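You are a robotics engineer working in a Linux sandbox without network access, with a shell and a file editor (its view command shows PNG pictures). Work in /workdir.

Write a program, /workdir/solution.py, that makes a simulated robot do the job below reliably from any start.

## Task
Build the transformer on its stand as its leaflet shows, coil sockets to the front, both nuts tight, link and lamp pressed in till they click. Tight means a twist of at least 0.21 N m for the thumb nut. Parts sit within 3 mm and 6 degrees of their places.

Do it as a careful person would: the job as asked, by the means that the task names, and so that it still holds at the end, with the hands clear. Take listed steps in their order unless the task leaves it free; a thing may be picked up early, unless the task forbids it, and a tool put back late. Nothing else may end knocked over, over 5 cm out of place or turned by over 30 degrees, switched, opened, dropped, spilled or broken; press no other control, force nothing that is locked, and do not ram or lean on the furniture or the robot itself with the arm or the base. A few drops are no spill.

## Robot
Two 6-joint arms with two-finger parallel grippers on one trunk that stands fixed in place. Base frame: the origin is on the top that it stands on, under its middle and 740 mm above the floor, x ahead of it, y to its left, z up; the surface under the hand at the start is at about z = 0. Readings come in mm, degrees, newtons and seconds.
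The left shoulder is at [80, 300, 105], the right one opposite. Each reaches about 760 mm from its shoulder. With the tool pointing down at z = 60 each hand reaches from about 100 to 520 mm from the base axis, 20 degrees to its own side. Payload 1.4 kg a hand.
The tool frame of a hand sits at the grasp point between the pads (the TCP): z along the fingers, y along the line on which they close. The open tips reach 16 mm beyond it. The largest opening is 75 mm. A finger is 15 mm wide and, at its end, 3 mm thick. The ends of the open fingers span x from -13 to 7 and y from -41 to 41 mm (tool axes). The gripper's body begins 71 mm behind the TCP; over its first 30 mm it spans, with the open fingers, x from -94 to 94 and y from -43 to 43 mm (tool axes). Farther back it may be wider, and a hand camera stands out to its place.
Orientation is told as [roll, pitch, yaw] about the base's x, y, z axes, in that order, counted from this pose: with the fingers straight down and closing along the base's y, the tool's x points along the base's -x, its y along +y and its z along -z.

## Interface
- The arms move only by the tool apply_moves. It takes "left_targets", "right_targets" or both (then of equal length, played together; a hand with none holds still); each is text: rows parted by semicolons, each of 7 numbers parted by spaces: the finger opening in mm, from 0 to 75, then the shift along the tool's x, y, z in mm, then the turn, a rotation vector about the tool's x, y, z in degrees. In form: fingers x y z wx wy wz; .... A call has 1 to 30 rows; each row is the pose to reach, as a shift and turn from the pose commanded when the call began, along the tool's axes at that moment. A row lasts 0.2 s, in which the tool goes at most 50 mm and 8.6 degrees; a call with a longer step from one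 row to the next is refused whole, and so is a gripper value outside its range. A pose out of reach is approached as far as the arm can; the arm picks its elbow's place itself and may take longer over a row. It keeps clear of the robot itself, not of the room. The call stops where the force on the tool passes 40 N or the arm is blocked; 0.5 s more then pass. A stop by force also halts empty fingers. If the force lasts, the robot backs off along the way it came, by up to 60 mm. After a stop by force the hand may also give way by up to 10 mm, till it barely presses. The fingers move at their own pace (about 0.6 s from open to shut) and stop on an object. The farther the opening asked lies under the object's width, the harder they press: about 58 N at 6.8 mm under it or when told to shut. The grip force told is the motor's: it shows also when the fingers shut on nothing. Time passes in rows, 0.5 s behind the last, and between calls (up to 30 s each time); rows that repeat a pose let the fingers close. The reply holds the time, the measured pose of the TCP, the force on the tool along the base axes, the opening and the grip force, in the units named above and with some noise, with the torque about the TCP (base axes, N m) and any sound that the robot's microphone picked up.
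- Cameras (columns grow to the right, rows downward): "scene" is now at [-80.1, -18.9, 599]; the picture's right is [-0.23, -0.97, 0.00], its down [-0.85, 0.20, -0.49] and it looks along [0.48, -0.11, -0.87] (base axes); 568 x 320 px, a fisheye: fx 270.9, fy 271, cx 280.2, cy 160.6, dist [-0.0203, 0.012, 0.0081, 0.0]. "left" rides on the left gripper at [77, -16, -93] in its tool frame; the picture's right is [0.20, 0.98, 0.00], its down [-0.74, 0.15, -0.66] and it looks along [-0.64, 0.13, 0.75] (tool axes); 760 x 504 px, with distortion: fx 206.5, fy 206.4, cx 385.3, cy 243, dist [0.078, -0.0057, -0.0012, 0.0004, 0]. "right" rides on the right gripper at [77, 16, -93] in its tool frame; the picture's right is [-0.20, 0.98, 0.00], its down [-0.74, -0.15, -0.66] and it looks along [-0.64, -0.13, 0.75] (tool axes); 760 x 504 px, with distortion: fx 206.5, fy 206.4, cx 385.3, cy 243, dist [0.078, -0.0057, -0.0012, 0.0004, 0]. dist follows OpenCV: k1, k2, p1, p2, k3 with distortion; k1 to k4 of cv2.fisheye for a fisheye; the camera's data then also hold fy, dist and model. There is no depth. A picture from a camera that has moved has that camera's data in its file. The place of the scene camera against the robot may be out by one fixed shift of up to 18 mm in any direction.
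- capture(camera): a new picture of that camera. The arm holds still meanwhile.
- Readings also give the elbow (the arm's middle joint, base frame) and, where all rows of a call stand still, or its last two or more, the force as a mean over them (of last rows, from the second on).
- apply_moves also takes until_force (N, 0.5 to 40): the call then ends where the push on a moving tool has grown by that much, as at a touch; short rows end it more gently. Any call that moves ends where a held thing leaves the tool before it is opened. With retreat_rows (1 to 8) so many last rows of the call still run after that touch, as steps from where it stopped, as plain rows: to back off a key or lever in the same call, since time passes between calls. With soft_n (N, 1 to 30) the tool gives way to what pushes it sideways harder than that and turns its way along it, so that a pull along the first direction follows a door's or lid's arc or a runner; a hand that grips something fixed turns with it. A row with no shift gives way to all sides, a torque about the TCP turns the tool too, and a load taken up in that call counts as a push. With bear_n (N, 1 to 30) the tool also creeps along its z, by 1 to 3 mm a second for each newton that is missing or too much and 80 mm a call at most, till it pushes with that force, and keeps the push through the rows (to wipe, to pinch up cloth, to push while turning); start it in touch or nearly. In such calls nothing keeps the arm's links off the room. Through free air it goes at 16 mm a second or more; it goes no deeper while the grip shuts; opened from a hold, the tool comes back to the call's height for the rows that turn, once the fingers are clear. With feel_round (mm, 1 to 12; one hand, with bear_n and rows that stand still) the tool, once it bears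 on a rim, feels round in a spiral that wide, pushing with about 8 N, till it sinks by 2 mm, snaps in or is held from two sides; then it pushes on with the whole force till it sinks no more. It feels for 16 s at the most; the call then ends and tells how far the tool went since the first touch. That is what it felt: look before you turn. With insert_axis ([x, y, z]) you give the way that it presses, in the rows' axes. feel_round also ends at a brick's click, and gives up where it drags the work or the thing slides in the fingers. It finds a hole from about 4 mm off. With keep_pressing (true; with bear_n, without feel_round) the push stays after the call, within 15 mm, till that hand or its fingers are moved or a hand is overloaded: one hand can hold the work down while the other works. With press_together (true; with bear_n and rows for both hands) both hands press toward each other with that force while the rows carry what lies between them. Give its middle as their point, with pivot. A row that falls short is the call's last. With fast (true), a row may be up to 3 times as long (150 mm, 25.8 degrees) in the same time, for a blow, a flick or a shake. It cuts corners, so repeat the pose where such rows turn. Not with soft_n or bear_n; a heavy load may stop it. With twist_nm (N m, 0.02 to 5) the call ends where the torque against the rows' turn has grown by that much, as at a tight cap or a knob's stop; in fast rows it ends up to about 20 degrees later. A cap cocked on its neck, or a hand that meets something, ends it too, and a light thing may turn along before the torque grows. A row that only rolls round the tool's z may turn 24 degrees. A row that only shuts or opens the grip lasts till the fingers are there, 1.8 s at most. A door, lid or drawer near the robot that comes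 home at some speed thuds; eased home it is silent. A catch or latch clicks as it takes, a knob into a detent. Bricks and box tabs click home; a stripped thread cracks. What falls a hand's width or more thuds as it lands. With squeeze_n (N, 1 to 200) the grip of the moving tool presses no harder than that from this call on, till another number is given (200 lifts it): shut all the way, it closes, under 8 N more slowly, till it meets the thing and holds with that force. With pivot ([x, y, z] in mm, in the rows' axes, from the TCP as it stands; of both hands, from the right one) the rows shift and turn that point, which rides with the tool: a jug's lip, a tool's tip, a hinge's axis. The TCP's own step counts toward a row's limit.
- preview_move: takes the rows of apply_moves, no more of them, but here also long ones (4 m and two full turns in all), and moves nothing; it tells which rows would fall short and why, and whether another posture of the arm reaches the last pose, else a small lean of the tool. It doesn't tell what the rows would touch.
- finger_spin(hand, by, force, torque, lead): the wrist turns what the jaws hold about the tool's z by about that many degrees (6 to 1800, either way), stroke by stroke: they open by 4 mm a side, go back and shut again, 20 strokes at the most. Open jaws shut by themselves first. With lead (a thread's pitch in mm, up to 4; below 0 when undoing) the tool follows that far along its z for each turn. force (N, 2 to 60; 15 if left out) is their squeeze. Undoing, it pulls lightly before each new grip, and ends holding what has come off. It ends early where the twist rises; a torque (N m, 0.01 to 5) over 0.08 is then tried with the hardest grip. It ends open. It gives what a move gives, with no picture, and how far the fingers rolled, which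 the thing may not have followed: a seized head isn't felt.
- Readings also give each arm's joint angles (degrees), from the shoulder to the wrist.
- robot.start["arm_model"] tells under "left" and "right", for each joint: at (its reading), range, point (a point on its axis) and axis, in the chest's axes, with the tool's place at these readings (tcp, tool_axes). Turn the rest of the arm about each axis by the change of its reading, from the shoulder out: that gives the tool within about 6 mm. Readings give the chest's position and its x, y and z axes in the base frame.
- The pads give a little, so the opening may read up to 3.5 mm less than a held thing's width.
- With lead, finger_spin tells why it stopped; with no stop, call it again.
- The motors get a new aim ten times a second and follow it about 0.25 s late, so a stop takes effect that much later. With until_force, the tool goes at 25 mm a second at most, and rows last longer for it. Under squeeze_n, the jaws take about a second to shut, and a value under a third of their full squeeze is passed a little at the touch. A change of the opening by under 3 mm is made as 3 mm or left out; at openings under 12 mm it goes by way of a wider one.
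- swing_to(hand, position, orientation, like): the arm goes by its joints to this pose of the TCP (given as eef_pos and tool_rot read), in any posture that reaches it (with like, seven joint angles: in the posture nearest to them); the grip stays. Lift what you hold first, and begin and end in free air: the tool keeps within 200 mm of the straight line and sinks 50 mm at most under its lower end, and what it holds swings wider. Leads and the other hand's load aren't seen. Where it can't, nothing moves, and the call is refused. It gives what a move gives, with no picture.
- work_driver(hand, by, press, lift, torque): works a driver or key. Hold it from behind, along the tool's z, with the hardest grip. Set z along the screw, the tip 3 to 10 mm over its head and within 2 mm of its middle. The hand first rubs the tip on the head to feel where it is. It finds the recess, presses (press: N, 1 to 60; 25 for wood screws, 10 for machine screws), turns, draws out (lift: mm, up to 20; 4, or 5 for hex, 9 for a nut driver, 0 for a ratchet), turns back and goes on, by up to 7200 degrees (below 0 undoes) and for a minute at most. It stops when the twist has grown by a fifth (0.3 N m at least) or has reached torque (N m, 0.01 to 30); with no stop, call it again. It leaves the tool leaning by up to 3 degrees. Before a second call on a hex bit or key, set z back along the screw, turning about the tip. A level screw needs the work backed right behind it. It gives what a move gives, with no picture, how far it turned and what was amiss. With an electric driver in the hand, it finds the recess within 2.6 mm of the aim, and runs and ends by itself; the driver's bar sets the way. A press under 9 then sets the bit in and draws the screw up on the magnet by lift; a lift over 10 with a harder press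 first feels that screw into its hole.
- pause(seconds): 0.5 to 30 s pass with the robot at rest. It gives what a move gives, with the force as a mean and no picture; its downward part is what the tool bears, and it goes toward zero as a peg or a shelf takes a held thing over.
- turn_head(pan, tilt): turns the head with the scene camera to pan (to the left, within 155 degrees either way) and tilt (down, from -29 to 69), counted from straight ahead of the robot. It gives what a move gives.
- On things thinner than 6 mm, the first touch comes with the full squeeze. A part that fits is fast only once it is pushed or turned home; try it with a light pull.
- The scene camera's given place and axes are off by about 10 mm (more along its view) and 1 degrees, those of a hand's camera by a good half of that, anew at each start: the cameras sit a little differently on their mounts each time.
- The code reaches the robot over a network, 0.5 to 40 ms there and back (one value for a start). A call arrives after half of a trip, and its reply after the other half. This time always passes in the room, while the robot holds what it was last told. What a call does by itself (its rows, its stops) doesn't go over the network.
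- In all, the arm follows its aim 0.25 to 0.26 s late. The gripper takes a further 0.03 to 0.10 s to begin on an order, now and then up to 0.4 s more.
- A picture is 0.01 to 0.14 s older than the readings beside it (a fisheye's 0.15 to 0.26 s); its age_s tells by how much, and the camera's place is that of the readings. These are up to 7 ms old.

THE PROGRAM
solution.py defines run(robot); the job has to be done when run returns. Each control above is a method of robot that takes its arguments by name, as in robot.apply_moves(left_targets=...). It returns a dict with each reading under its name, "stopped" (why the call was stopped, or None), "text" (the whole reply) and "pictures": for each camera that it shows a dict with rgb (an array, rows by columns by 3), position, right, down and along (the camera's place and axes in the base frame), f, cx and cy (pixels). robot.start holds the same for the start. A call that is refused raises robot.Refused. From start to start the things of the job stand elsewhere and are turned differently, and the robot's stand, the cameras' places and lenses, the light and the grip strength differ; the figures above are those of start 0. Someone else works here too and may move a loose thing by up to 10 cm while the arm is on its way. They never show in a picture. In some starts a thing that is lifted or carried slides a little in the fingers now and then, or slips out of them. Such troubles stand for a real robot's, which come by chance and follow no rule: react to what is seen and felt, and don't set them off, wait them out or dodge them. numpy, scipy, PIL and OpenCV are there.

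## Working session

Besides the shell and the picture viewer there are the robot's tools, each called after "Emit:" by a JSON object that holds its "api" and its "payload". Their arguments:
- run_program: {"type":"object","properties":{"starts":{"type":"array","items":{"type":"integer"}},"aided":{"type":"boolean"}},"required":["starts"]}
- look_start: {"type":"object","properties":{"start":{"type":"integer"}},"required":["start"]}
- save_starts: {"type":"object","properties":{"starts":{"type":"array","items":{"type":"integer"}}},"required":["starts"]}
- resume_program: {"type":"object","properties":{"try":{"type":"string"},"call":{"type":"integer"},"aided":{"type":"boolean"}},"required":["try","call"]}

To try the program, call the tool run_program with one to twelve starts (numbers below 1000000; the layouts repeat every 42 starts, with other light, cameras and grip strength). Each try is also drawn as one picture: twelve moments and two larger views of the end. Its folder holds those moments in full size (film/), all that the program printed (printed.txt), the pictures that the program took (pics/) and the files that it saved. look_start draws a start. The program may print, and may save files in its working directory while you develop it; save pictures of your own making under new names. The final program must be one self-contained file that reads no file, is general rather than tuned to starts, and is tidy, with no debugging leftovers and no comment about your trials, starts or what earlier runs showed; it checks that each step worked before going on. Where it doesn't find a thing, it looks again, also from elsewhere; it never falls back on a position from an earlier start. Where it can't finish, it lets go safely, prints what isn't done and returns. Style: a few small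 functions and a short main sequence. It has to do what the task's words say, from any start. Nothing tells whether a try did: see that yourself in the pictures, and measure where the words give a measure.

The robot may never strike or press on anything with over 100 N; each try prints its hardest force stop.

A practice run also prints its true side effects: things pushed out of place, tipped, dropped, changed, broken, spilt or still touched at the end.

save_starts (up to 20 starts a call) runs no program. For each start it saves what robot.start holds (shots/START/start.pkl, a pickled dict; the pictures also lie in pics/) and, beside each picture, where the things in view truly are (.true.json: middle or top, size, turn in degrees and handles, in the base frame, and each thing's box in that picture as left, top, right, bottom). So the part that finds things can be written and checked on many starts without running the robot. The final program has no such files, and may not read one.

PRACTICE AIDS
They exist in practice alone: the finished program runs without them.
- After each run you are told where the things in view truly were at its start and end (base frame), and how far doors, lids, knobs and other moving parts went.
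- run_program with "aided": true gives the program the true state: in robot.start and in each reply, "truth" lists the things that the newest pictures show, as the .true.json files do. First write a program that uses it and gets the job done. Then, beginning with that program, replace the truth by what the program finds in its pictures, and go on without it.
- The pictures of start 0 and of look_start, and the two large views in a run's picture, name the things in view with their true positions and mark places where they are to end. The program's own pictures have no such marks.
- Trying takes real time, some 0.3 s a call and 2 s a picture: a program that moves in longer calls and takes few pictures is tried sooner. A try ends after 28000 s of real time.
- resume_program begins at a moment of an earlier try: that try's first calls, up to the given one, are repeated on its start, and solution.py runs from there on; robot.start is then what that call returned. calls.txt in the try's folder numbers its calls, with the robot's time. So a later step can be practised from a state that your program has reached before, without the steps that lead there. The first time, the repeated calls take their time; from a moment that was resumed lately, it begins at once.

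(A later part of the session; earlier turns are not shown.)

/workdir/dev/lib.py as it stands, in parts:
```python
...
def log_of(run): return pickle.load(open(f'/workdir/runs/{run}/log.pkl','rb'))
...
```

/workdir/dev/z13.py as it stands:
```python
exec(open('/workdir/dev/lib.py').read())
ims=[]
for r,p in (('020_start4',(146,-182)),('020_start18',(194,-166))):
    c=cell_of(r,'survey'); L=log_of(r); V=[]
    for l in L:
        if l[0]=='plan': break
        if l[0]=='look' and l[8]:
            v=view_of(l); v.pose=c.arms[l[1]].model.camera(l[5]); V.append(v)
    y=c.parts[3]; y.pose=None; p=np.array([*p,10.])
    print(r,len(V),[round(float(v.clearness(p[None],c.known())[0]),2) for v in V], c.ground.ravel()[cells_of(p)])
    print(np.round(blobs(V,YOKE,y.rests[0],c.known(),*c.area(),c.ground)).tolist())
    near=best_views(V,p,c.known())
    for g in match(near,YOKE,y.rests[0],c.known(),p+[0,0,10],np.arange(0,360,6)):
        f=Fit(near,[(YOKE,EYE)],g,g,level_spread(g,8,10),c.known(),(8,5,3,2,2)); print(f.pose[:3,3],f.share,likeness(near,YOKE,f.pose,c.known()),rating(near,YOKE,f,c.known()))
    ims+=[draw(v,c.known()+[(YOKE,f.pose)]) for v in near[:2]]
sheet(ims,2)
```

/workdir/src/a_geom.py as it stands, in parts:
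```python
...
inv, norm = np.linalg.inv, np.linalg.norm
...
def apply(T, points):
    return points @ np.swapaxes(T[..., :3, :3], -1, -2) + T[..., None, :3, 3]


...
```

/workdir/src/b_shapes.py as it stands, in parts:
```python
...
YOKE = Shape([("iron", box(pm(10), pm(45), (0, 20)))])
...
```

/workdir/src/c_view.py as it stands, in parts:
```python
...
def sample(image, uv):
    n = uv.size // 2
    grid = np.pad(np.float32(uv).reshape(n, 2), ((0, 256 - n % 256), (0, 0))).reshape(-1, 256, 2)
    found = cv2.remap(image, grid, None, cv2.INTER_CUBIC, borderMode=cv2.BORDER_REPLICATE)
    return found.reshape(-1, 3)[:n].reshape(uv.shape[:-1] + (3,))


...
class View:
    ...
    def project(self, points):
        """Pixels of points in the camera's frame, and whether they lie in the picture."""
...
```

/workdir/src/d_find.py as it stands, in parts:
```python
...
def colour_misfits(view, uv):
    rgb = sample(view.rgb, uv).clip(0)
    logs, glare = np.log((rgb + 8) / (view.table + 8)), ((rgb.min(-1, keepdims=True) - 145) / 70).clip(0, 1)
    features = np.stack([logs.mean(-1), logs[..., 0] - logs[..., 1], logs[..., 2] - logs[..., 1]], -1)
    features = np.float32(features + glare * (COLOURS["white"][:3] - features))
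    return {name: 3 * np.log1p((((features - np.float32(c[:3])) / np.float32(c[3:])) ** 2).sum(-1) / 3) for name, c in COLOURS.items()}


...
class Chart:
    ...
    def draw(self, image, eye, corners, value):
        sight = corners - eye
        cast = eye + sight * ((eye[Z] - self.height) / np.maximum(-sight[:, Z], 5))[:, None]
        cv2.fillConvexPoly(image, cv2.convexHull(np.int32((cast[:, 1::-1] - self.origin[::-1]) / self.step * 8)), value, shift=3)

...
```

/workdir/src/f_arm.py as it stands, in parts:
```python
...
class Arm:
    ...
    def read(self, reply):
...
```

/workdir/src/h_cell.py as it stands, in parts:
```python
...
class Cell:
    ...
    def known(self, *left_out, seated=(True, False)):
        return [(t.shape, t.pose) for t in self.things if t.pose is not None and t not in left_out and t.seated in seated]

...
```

View /workdir/pics/s.png

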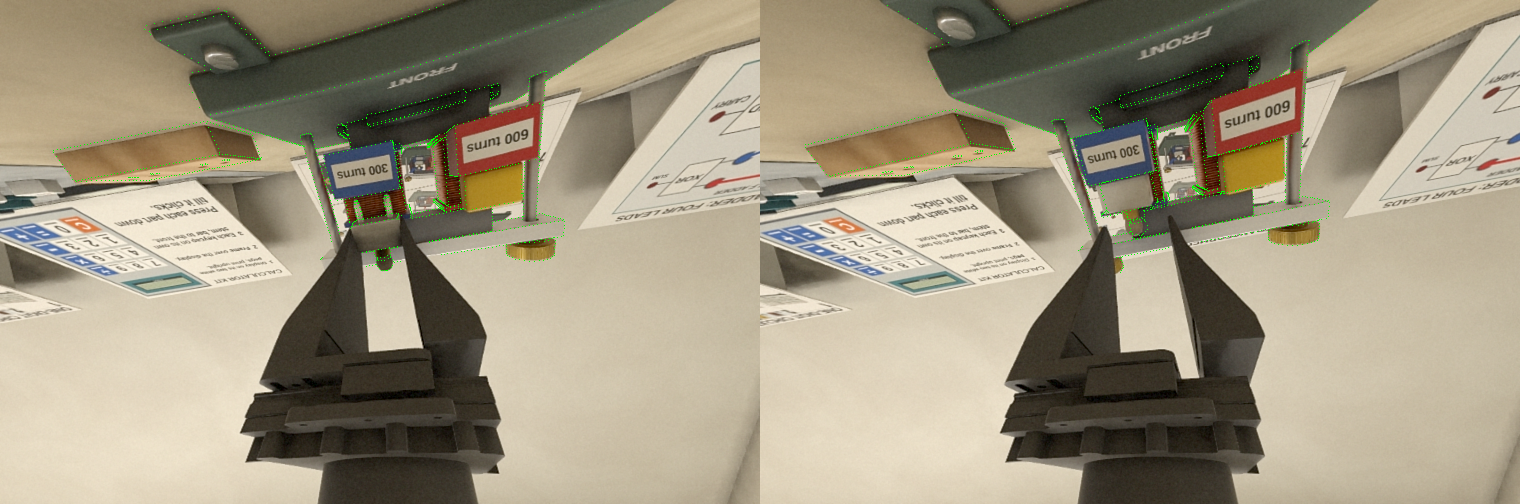

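```bash
cd /workdir; export OMP_NUM_THREADS=1 OPENBLAS_NUM_THREADS=1; python - <<'E'
s=open('/workdir/dev/z13.py').read()
s=s.replace("ims+=[draw(v,c.known()+[(YOKE,f.pose)]) for v in near[:2]]","""ims+=[draw(v,c.known(),gam=1) for v in near[:2]]
    for v in near:
        uv=v.project(apply(inv(v.pose),p[None]+[[0,0,10],[0,10,10],[10,0,10]]))[0]; print(uv[0].round(),sample(v.rgb,uv).round().tolist(),v.table.round(),{k:x.round(1).tolist() for k,x in colour_misfits(v,uv).items() if k in('iron','bench','green','side bench')})""")
open('/workdir/dev/z13.py','w').write(s)
E
python dev/z13.py
```

```text
020_start4 21 [0.0, 0.0, 0.38, 0.0, 0.46, 0.0, 0.4, 0.0, 0.0, 0.1, 0.0, 0.0, 0.28, 0.0, 0.09, 0.17, 0.2, 0.22, 0.33, 0.51, 0.0] 0.0
[[53.0, 264.0, 20.0], [458.0, -476.0, 20.0], [165.0, -176.0, 20.0], [48.0, -414.0, 20.0], [35.0, -376.0, 20.0], [368.0, -156.0, 20.0], [273.0, -181.0, 20.0], [278.0, -144.0, 20.0]]
[240. 125.] [[86.0, 78.0, 69.0], [92.0, 84.0, 73.0], [89.0, 80.0, 70.0]] [140. 115.  79.] {'bench': [8.5, 8.199999809265137, 8.0], 'side bench': [2.5, 1.5, 2.0999999046325684], 'iron': [4.800000190734863, 4.900000095367432, 4.599999904632568], 'green': [5.900000095367432, 5.800000190734863, 5.900000095367432]}
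[609.  68.] [[100.0, 91.0, 81.0], [122.0, 112.0, 100.0], [134.0, 123.0, 111.0]] [140. 115.  79.] {'bench': [8.5, 8.600000381469727, 8.899999618530273], 'side bench': [1.7000000476837158, 1.100000023841858, 1.7000000476837158], 'iron': [5.300000190734863, 6.099999904632568, 6.5], 'green': [6.300000190734863, 6.599999904632568, 6.900000095367432]}
[212.  29.] [[112.0, 103.0, 93.0], [137.0, 126.0, 114.0], [145.0, 132.0, 121.0]] [140. 115.  79.] {'bench': [8.699999809265137, 8.899999618530273, 9.0], 'side bench': [1.600000023841858, 1.600000023841858, 2.700000047683716], 'iron': [5.900000095367432, 6.599999904632568, 6.800000190734863], 'green': [6.5, 6.800000190734863, 7.300000190734863]}
020_start18 21 [0.47, 0.47, 0.45, 0.0, 0.0, 0.0, 0.36, 0.0, 0.0, 0.0, 0.0, 0.0, 0.21, 0.14, 0.0, 0.0, 0.56, 0.0, 0.0, 0.94, 0.0] 0.0
[[361.0, -80.0, 20.0], [396.0, -117.0, 20.0], [351.0, -110.0, 20.0], [346.0, -137.0, 20.0], [446.0, -552.0, 20.0], [106.0, -245.0, 20.0], [396.0, -150.0, 20.0], [383.0, -270.0, 20.0]]
[259. 106.] [[127.0, 124.0, 120.0], [100.0, 97.0, 94.0], [117.0, 115.0, 110.0]] [126. 109.  80.] {'bench': [9.100000381469727, 9.100000381469727, 9.199999809265137], 'side bench': [2.0999999046325684, 1.899999976158142, 1.7000000476837158], 'iron': [6.699999809265137, 6.0, 6.5], 'green': [7.0, 6.400000095367432, 6.599999904632568]}
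[236.  45.] [[103.0, 101.0, 95.0], [75.0, 74.0, 68.0], [94.0, 93.0, 88.0]] [126. 109.  80.] {'bench': [8.699999809265137, 8.600000381469727, 9.0], 'side bench': [0.6000000238418579, 2.0, 1.2999999523162842], 'iron': [5.900000095367432, 4.800000190734863, 5.800000190734863], 'green': [6.099999904632568, 5.0, 6.0]}
[279. 186.] [[63.0, 63.0, 57.0], [70.0, 68.0, 63.0], [65.0, 61.0, 54.0]] [126. 109.  80.] {'bench': [9.0, 8.699999809265137, 7.400000095367432], 'side bench': [3.5, 2.5999999046325684, 4.099999904632568], 'iron': [4.400000095367432, 4.599999904632568, 3.299999952316284], 'green': [4.300000190734863, 5.300000190734863, 5.199999809265137]}
```

View /workdir/pics/s.png

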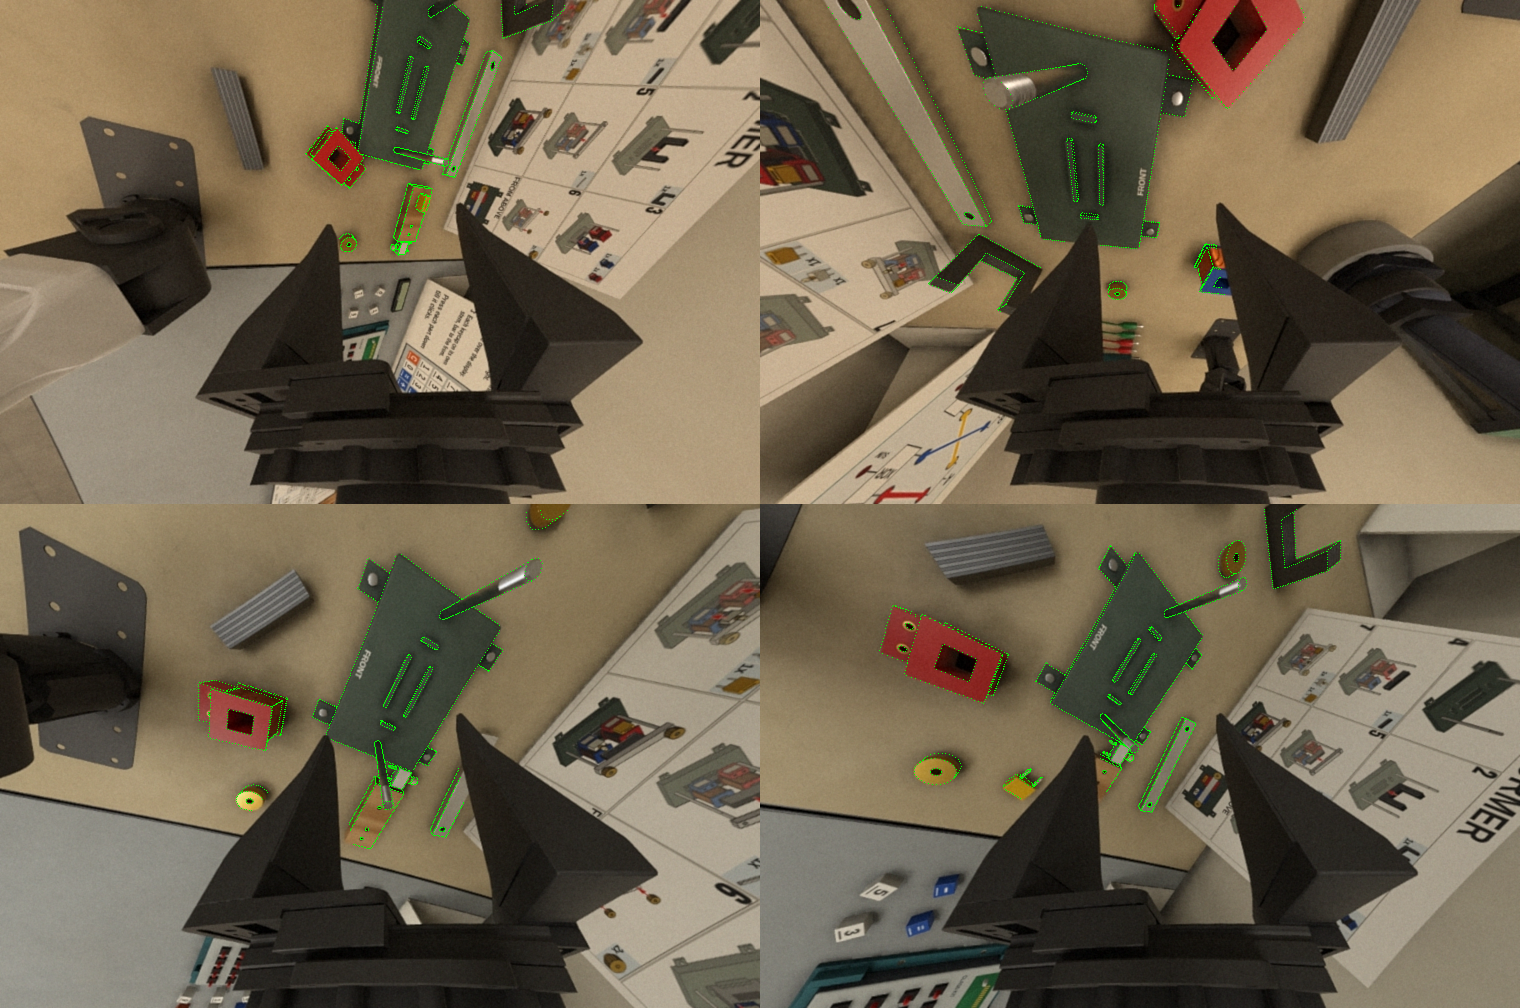

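```bash
cd /workdir; export OMP_NUM_THREADS=1 OPENBLAS_NUM_THREADS=1; cp -r src dev/old/src_2100; cat dev/ed.py; cat > dev/z14.py <<'E'
exec(open('/workdir/dev/lib.py').read())
for s in (9,5,0,40):
    L=log_of(f'020_start{s}'); e=[];prev=None
    for i,l in enumerate(L):
        if l[0]=='mishap' and 'reach' in l[1]: break
        if l[0]=='move' and (l[2]!=l[3]).any() and L[i+1][0] in('look','settle','move'): e.append((abs(l[2]-l[4]).max(),i,L[i+1][0]))
    print(s,np.percentile([x[0] for x in e],[50,90,99]),[(round(a,1),b,c) for a,b,c in sorted(e)[-5:]])
E
python dev/z14.py | sed 's/np.float64//g'; cat dev/y8.py
```

```text
def sub(f,a,b):
    f='/workdir/src/'+f; s=open(f).read(); assert s.count(a)==1,(f,s.count(a),a); open(f,'w').write(s.replace(a,b))
def between(f,a,b,new):
    f='/workdir/src/'+f; s=open(f).read(); i=s.index(a); j=s.index(b,i) if b else len(s); open(f,'w').write(s[:i]+new+s[j:])
exec(open('/workdir/dev/lib.py').read())
import os
class R: pass
def survey(r):
    s=int(r.split('start')[1]); L=log_of(r)
    if any(l[0]=='end' for l in L):
        V,S,tr,end=survey_of(r); c=Cell.__new__(Cell); c.stand,c.holder=Thing('stand',STAND),Thing('holder',HOLDER); c.parts=PARTS; c.things=[c.stand,c.holder]+PARTS
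        c.stand.pose,c.stand.seated=S,True; W=S@inv(true_stand(s))
        class A: pass
        c.arms={}
        for side in('left','right'):
            a=A(); a.model=A(); a.model.numbers=0; a.model.base=lambda n,W=W:W; c.arms[side]=a
    else:
        c=cell_of(r,'survey'); V=[]; S=c.stand.pose; W=S@inv(true_stand(s)); tr=[(k,W@T) for k,T in truth(s%42)]
        for l in L:
            if l[0]=='find': break
            if l[0]=='look' and l[8]:
                v=view_of(l); v.pose=c.arms[l[1]].model.camera(l[5]); V.append(v)
    for t in c.things[1:]: t.pose=None
    return c,V,tr
PARTS=parts_list(Thing('stand',STAND))
if __name__=='__main__':
  for r in sys.argv[1:]:
    r=os.path.basename(r)
    try: c,V,tr=survey(r)
    except Exception as e: print(r,'skip',repr(e)[:50]); continue
    c.map_ground(V); out=[]
    for t in c.things[1:]:
        rt,T=search(V,t.shape,t.rests[:2 if t.shape is LINK else 1],c.known(),*c.area(),c.ground)
        d=[norm(apply(T,t.shape.middle[None])-apply(P,t.shape.middle[None])) for k,P in tr if k in t.name.split() and T is not None]
        out.append(f"{t.name[:4]} {rt:.2f} {'?' if not d else ' ' if min(d)<3 else f'BAD{min(d):.0f}'}")
        if rt>.15: t.pose=T
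    print(r,*out,sep='|',flush=True)Traceback (most recent call last):
  File "/workdir/dev/z14.py", line 6, in <module>
    if l[0]=='move' and (l[2]!=l[3]).any() and L[i+1][0] in('look','settle','move'): e.append((abs(l[2]-l[4]).max(),i,L[i+1][0]))
                                               ~^^^^^
IndexError: list index out of range
```

```bash
cd /workdir; wc -l src/*; cat dev/mk.sh; cat dev/x1.py; cat dev/ed.py; cat src/a_geom.py src/b_shapes.py
```

```text
  136 src/a_geom.py
  124 src/b_shapes.py
  154 src/c_view.py
  210 src/d_find.py
   70 src/e_terrain.py
  249 src/f_arm.py
   56 src/g_things.py
  163 src/h_cell.py
   82 src/i_plan.py
  152 src/j_skills.py
  107 src/k_nuts.py
   89 src/m_main.py
   83 src/z_dev.py
 1675 total
#!/bin/bash
cat /workdir/src/[a-z]_*.py "$@" > /workdir/solution.py && python -m py_compile /workdir/solution.py
def report(cell):
    tr = [truth_pose(x) for x in cell.robot.start.get("truth", []) + cell.robot.seen]; S = cell.stand.pose
    ys = np.array([-70, -120, -170, -270]); W = S @ inv(shift(335.5 if S[0, 3] > 305 else 285.5, ys[abs(ys - S[1, 3]).argmin()]))
    out = []
    for t in cell.things[1:]:
        d = [norm((apply(W @ p[1], t.shape.middle[None]) - apply(t.pose, t.shape.middle[None]))) for p in tr if p and p[0] in t.name.split() and t.pose is not None]
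        f = [l for l in LOG if l[0] == "find" and l[1] == t.name]
        if len(f) > 2 or not d or min(d) > 4: out.append(f"{t.name.split()[0]} {f[-1][2]}x{len(f)}" + (" BAD" if not d or min(d) > 4 else ""))
    print(", ".join(out))
def body(robot, cell):
    if not cell:
        robot.seen = []; cap = robot._r.capture
        def capture(**k):
            robot.n += 1; r = cap(**k); robot.seen += r.get("truth", []); return r
        robot.capture = capture
        cell = Cell(robot); CELL.append(cell); get_bearings(cell); report(cell); checkpoint(cell, "survey")
    if not cell.parts[0].seated:
        for thing in cell.parts[4:5] + cell.parts[7:]: persist(bring_within_reach, cell, thing)
    for thing in cell.parts:
        if thing.name == "link" and not hasattr(cell, "tight"):
            clamp(cell, cell.parts[6:4:-1])
            cell.tight = 1; checkpoint(cell, "tight")
        if thing.seated: continue
        persist(install, cell, thing, tries=4)
        if thing.shape is NUT: persist(run_down, cell, thing)
        checkpoint(cell, thing.name.split()[0])
    persist(withdraw, cell)
    print("DONE")
def run(robot): session(robot, body)
def sub(f,a,b):
    f='/workdir/src/'+f; s=open(f).read(); assert s.count(a)==1,(f,s.count(a),a); open(f,'w').write(s.replace(a,b))
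def between(f,a,b,new):
    f='/workdir/src/'+f; s=open(f).read(); i=s.index(a); j=s.index(b,i) if b else len(s); open(f,'w').write(s[:i]+new+s[j:])
"""Build the demountable transformer on its stand, guided by the cameras.

Units are mm, degrees, N and s. Poses are 4x4 matrices in a world frame that is tied to the stand.
"""
from collections import namedtuple
from itertools import product

import cv2
import numpy as np
from scipy.optimize import least_squares
from scipy.spatial import ConvexHull
from scipy.spatial.transform import Rotation

inv, norm = np.linalg.inv, np.linalg.norm
X, Y, Z = 0, 1, 2
EYE = np.eye(4)
RNG = np.random.default_rng(0)


class Failed(Exception):
    """A step did not work out."""


# ---------------------------------------------------------------- poses

def pose(position=(0, 0, 0), rotation=np.eye(3)):
    T = np.tile(EYE, np.broadcast_shapes(np.shape(position)[:-1], np.shape(rotation)[:-2]) + (1, 1))
    T[..., :3, :3], T[..., :3, 3] = rotation, position
    return T


def shift(x=0., y=0., z=0.):
    return pose(np.stack(np.broadcast_arrays(x, y, z), -1))


def turn(axis, degrees):
    angle, i, j = np.radians(degrees), (axis + 1) % 3, (axis + 2) % 3
    T = np.tile(EYE, np.shape(angle) + (1, 1))
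    T[..., i, i] = T[..., j, j] = np.cos(angle)
    T[..., j, i], T[..., i, j] = np.sin(angle), -np.sin(angle)
    return T


def twist(v):
    """The pose given by a shift and a rotation vector."""
    v = np.asarray(v, float)
    return pose(v[..., :3], Rotation.from_rotvec(v[..., 3:], degrees=True).as_matrix())


def untwist(T):
    return np.concatenate([T[..., :3, 3], Rotation.from_matrix(T[..., :3, :3]).as_rotvec(degrees=True)], -1)


def apply(T, points):
    return points @ np.swapaxes(T[..., :3, :3], -1, -2) + T[..., None, :3, 3]


def unit(v):
    return v / (norm(v, axis=-1, keepdims=True) + 1e-12)


def apart(A, B):
    """Distance and angle between two poses."""
    d = untwist(inv(A) @ B)
    return norm(d[..., :3], axis=-1), norm(d[..., 3:], axis=-1)


def above(T, height):
    return shift(z=height) @ T


def spread(*sigmas):
    return np.diag(np.square(np.array(sigmas, float)))


# ---------------------------------------------------------------- arm kinematics

DOWN = turn(Y, 180)
SHOULDER = {"right": np.array([60., -300, 105]), "left": np.array([60., 300, 105])}
MAST = np.array([15., 0])
LIMITS = {"right": np.array([[-148, -88, 24, -88, -88, -118], [173, 118, 175, 88, 88, 118.]]),
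          "left": np.array([[-173, -88, 24, -88, -88, -118], [148, 118, 175, 88, 88, 118.]])}
LINKS = [(shift(), Z, 1, 0), (shift(20), Y, 1, 0), (shift(z=264), Y, 1, -90),
         (shift(245, 0, 60), Y, 1, -90), (shift(z=-74), X, -1, 0), (shift(), Z, -1, 0)]
TOOL = shift(-44, 0, -166.3) @ DOWN
MASSES = [(1, (0, 0, 132), 1.47), (2, (122, 0, 54), .98), (3, (20, 0, -55), .47), (4, (0, 0, -20), .4), (5, (-10, 0, -90), .7)]


def link_frames(side, q):
    frames = [pose(SHOULDER[side])]
    for j, (offset, axis, sign, zero) in enumerate(LINKS):
        frames.append(frames[-1] @ offset @ turn(axis, sign * q[..., j] + zero))
    return frames[1:]


def forward(side, q):
    return link_frames(side, q)[-1] @ TOOL


def backward(side, T):
    """Joint angles for tool poses; outside the limits where there are none."""
    wrist = T @ inv(TOOL)
    x, y, z = np.moveaxis(wrist[..., :3, 3] - SHOULDER[side], -1, 0)
    q1 = np.degrees(np.arctan2(y, x))
    M = turn(Z, -q1) @ wrist
    pitch = np.arctan2(M[..., 0, 2], M[..., 2, 2])
    out, up, fore = np.hypot(x, y) - 20 + 74 * np.sin(pitch), z + 74 * np.cos(pitch), np.hypot(245, 60)
    d = np.hypot(out, up)
    q2 = np.arctan2(out, up) - np.arccos(np.clip((264 ** 2 + d * d - fore ** 2) / (2 * 264 * d), -1, 1))
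    q3 = np.pi + np.arctan2(60, 245) - np.arccos(np.clip((264 ** 2 + fore ** 2 - d * d) / (2 * 264 * fore), -1, 1))
    rest = [q2, q3, pitch - q2 - q3 + np.pi, np.arcsin(np.clip(M[..., 1, 2], -1, 1)), -np.arctan2(M[..., 1, 0], M[..., 1, 1])]
    return np.stack([q1] + [np.degrees(a) for a in rest], -1)


def joint_room(side, q):
    """Degrees left before a joint meets its stop or the forearm meets the mast."""
    mast, heading = MAST - SHOULDER[side][:2], np.radians(q[..., 0])
    reach = 20 + 264 * np.sin(np.radians(q[..., 1])) + np.hypot(245, 60) * np.sin(np.radians(q[..., 1] + q[..., 2] - 13.8))
    along, across = mast[X] * np.cos(heading) + mast[Y] * np.sin(heading), mast[Y] * np.cos(heading) - mast[X] * np.sin(heading)
    gap = np.hypot(across, along - np.clip(along, 0, reach))
    return np.minimum(np.minimum(q - LIMITS[side][0], LIMITS[side][1] - q).min(-1), (gap - 70) / 3)


def joint_torques(side, q, loads):
    """Torques (N m) of forces, each given as (link, point on that link, force)."""
    frames, torques = link_frames(side, q), np.zeros(np.shape(q))
    for link, point, force in loads:
        at = apply(frames[link], np.array([point], float))[..., 0, :]
        for j in range(link + 1):
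            axis = LINKS[j][2] * frames[j][..., :3, LINKS[j][1]]
            torques[..., j] += (axis * np.cross(at - frames[j][..., :3, 3], force)).sum(-1) / 1000
    return torques


def own_weight(side, q):
    return joint_torques(side, q, [(link, point, (0, 0, -9.81 * mass)) for link, point, mass in MASSES])


# ---------------------------------------------------------------- shapes

def pm(half):
    return -half, half


def box(xs, ys, zs):
    return np.array([(x, y, z) for x in xs for y in ys for z in zs], float)


def ring(x, y, radius, z, n=16):
    a = np.arange(n) * 2 * np.pi / n
    return np.c_[x + radius * np.cos(a), y + radius * np.sin(a), np.full(n, z)]


def rod(x, y, *radii_at_heights, n=16):
    return np.vstack([ring(x, y, radius, z, n) for radius, z in radii_at_heights])


def skin(corners, step):
    """Points spread over the surface of a convex solid."""
    points = [corners]
    for a, b, c in corners[ConvexHull(corners).simplices]:
        n = int(2 * max(norm(b - a), norm(c - a), norm(c - b)) / step) + 1
        u, v = np.mgrid[:n + 1, :n + 1].reshape(2, -1) / n
        points.append((a + np.outer(u, b - a) + np.outer(v, c - a))[u + v < 1.001])
    points = np.vstack(points)
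    return points[np.unique(np.round(points / step), axis=0, return_index=True)[1]]


class Shape:
    """Convex solids, each (colour, corners[, edge radius]), and the rims of holes in upward faces."""

    def __init__(self, solids, holes=()):
        self.solids = [(s[0], s[1]) for s in solids]
        self.corners = np.vstack([s[1] for s in solids])
        self.middle = (self.corners.min(0) + self.corners.max(0)) / 2
        self.reach = norm(self.corners - self.middle, axis=1).max()
        self.colours = list(dict.fromkeys(s[0] for s in solids))
        self.skins = [skin(s[1], max(3, self.reach / 12)) for s in solids]
        hulls = [ConvexHull(s[1]) for s in solids]
        planes = [np.unique(h.equations.round(5), axis=0) for h in hulls]
        self.planes, self.first = np.vstack(planes), np.cumsum([0] + [len(p) for p in planes[:-1]])
        lines = [(a, b, EYE[Z, :3], EYE[Z, :3], 0) for rim in holes for a, b in zip(rim, np.roll(rim, 1, 0))]
        for hull, solid in zip(hulls, solids):
            normals = hull.equations[:, :3]
            lines += [(*hull.points[np.delete(hull.simplices[f], k)], normals[f], normals[g], sum(solid[2:]))
                      for f, others in enumerate(hull.neighbors) for k, g in enumerate(others)
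                      if g > f and normals[f] @ normals[g] < .9995]
        self.sample_edges(lines)

    def sample_edges(self, lines, step=2.5):
        rows = []
        for a, b, left, right, radius in lines:
            length = norm(b - a)
            n = max(1, round(length / step))
            rows += [np.r_[a + t * (b - a), unit(b - a), left, right, radius, length / n]
                     for t in (np.arange(n) + .5) / n if min(t, 1 - t) * length >= radius]
        rows = np.array(rows)
        P, left, right = rows[:, :3], rows[:, 6:9], rows[:, 9:12]
        filled = sum((self.depth(P + .2 * (u * left + v * right)) < 0) * 1 for u in pm(1) for v in pm(1))
        rows = rows[np.where((left * right).sum(1) < .3, filled % 2 == 1, self.depth(P + .2 * (left + right)) > 0)]
        self.points, self.along, self.left, self.right, self.radius, self.length = np.split(rows, [3, 6, 9, 12, 13], 1)
        self.sharp = abs((self.left * self.right).sum(1) - .875) > .12499

    def depth(self, points):
        """About the distance from the shape, below zero inside it."""
        return np.maximum.reduceat(points @ self.planes[:, :3].T + self.planes[:, 3], self.first, axis=-1).min(-1)

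    def hides(self, eye, points):
        e, p = (v @ self.planes[:, :3].T + self.planes[:, 3] + .15 for v in (eye, points))
        t = e / np.where(e == p, 1e-9, e - p)
        enter = np.maximum.reduceat(np.where(e > 0, np.where(p > 0, 2, t), 0), self.first, axis=1)
        leave = np.minimum.reduceat(np.where((e <= 0) & (p > 0), t, 1), self.first, axis=1)
        return (enter < leave).any(1)

    def outline(self, eye):
        """Indices and places of the edge samples that show from the eye."""
        sight = eye - self.points
        a, b = (self.left * sight).sum(1) > 0, (self.right * sight).sum(1) > 0
        k = np.flatnonzero((a != b) | (a & self.sharp))
        k = k[~self.hides(eye, self.points[k])]
        outward, grazing = self.left[k] + self.right[k], unit(np.cross(self.along[k], sight[k]))
        grazing *= np.sign((grazing * outward).sum(1, keepdims=True))
        return k, self.points[k] + self.radius[k] * (np.where((a != b)[k, None], grazing, unit(outward)) - outward)


PLATE_TOP, POST_Y, POST_TOP, LEG_Y, SOCKET_X, SOCKET_TOP = 15, 76, 133.5, 35, -35, 24
MIRROR = None
PINS = [(MIRROR, rod(0, y, (1, 0), (2, 3), (2, 15), n=8)) for y in pm(9.5)]
STAND = Shape([("green", box(pm(62), pm(95), (0, PLATE_TOP)), 2)]
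              + [("steel", rod(0, y, (4, PLATE_TOP), (4, POST_TOP))) for y in pm(POST_Y)]
              + [("green", box((11.5 * s, 15.5 * s), pm(30), (PLATE_TOP, 20.5)), .7) for s in pm(1)]
              + [("green", box(pm(9.5), (46.5 * s, 50.5 * s), (PLATE_TOP, 20.5)), .7) for s in pm(1)]
              + [("green", box((59 * s, 84.4 * s), (58 * t, 82.6 * t), (0, 1.2))) for s in pm(1) for t in pm(1)])
CORE = Shape([("iron", box(pm(10), pm(45), (0, 20)))] + [("iron", box(pm(10), (25 * s, 45 * s), (0, 70))) for s in pm(1)])
YOKE = Shape([("iron", box(pm(10), pm(45), (0, 20)))])
BAR = Shape([("steel", box(pm(12), pm(90), (10, 12))), (MIRROR, box(pm(12), pm(90), (0, 10)))], [ring(0, y, 4.8, 12) for y in pm(POST_Y)])
NUT = Shape([("brass", rod(0, 0, (15, 0), (15, 15), n=32))], [ring(0, 0, 4.1, 15, 12)])
LINK = Shape([("yellow", box(pm(6), pm(15), (15, 36)), 1.5)] + PINS)
LAMP = Shape([("white", box(pm(8), pm(15), (13.2, 31.5)), 1), ("brass", rod(0, 0, (5.4, 31.5), (5.4, 38), n=12)),
              ("white", rod(0, 0, (4.8, 40.4), (6, 43), (5.8, 45.7), (4.3, 48.2), (1.5, 49.8), n=12))] + PINS)
HOLDER = Shape([("beech", box(pm(22), pm(56), (0, 20)))], [ring(0, a + b, 2.7, 20, 8) for a in pm(31) for b in pm(9.5)])


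def coil_shape(colour):
    return Shape([(colour, box(pm(24), pm(24), (44, 46))), ("copper", box(pm(20.3), pm(20.3), (2, 44))),
                  (colour, box((-45, -24), pm(19), (0, SOCKET_TOP))), (colour, box(pm(24), pm(24), (0, 2)))],
                 [box(pm(10.5), pm(10.5), [46])[[0, 1, 3, 2]]] + [ring(SOCKET_X, y, 2.25, SOCKET_TOP, 8) for y in pm(9.5)])


FINGER = np.vstack([box((-5.5, 6.5), (0, 3), [16]), box((-20, 7.5), (0, 5.5), [0]), box((-90, 8), (0, 22), [-48]), box((-97, 8), (2, 23), [-62])])
PALM = [box((-100, 12), pm(43), (-100, -62)), rod(-44, 0, (33, -100), (33, -130), (45, -150), (45, -200)),
        box((10, 94), pm(33), (-112, -76))]
FINGER_SHAPE = Shape([("iron", FINGER + [0, -1, 0]), ("iron", FINGER + [1, 2, 1])])
FINGER_SKIN = np.vstack([p[(p[:, Z] > -25) == fine] for fine, step in ((True, 3), (False, 7)) for p in [skin(FINGER, step)]])
PALM_SKIN = np.vstack([skin(corners, 11) for corners in PALM])


def hand_points(opening):
    finger = FINGER_SKIN + [0, opening / 2, 0]
    return np.vstack([finger, finger * [1, -1, 1], PALM_SKIN])
```

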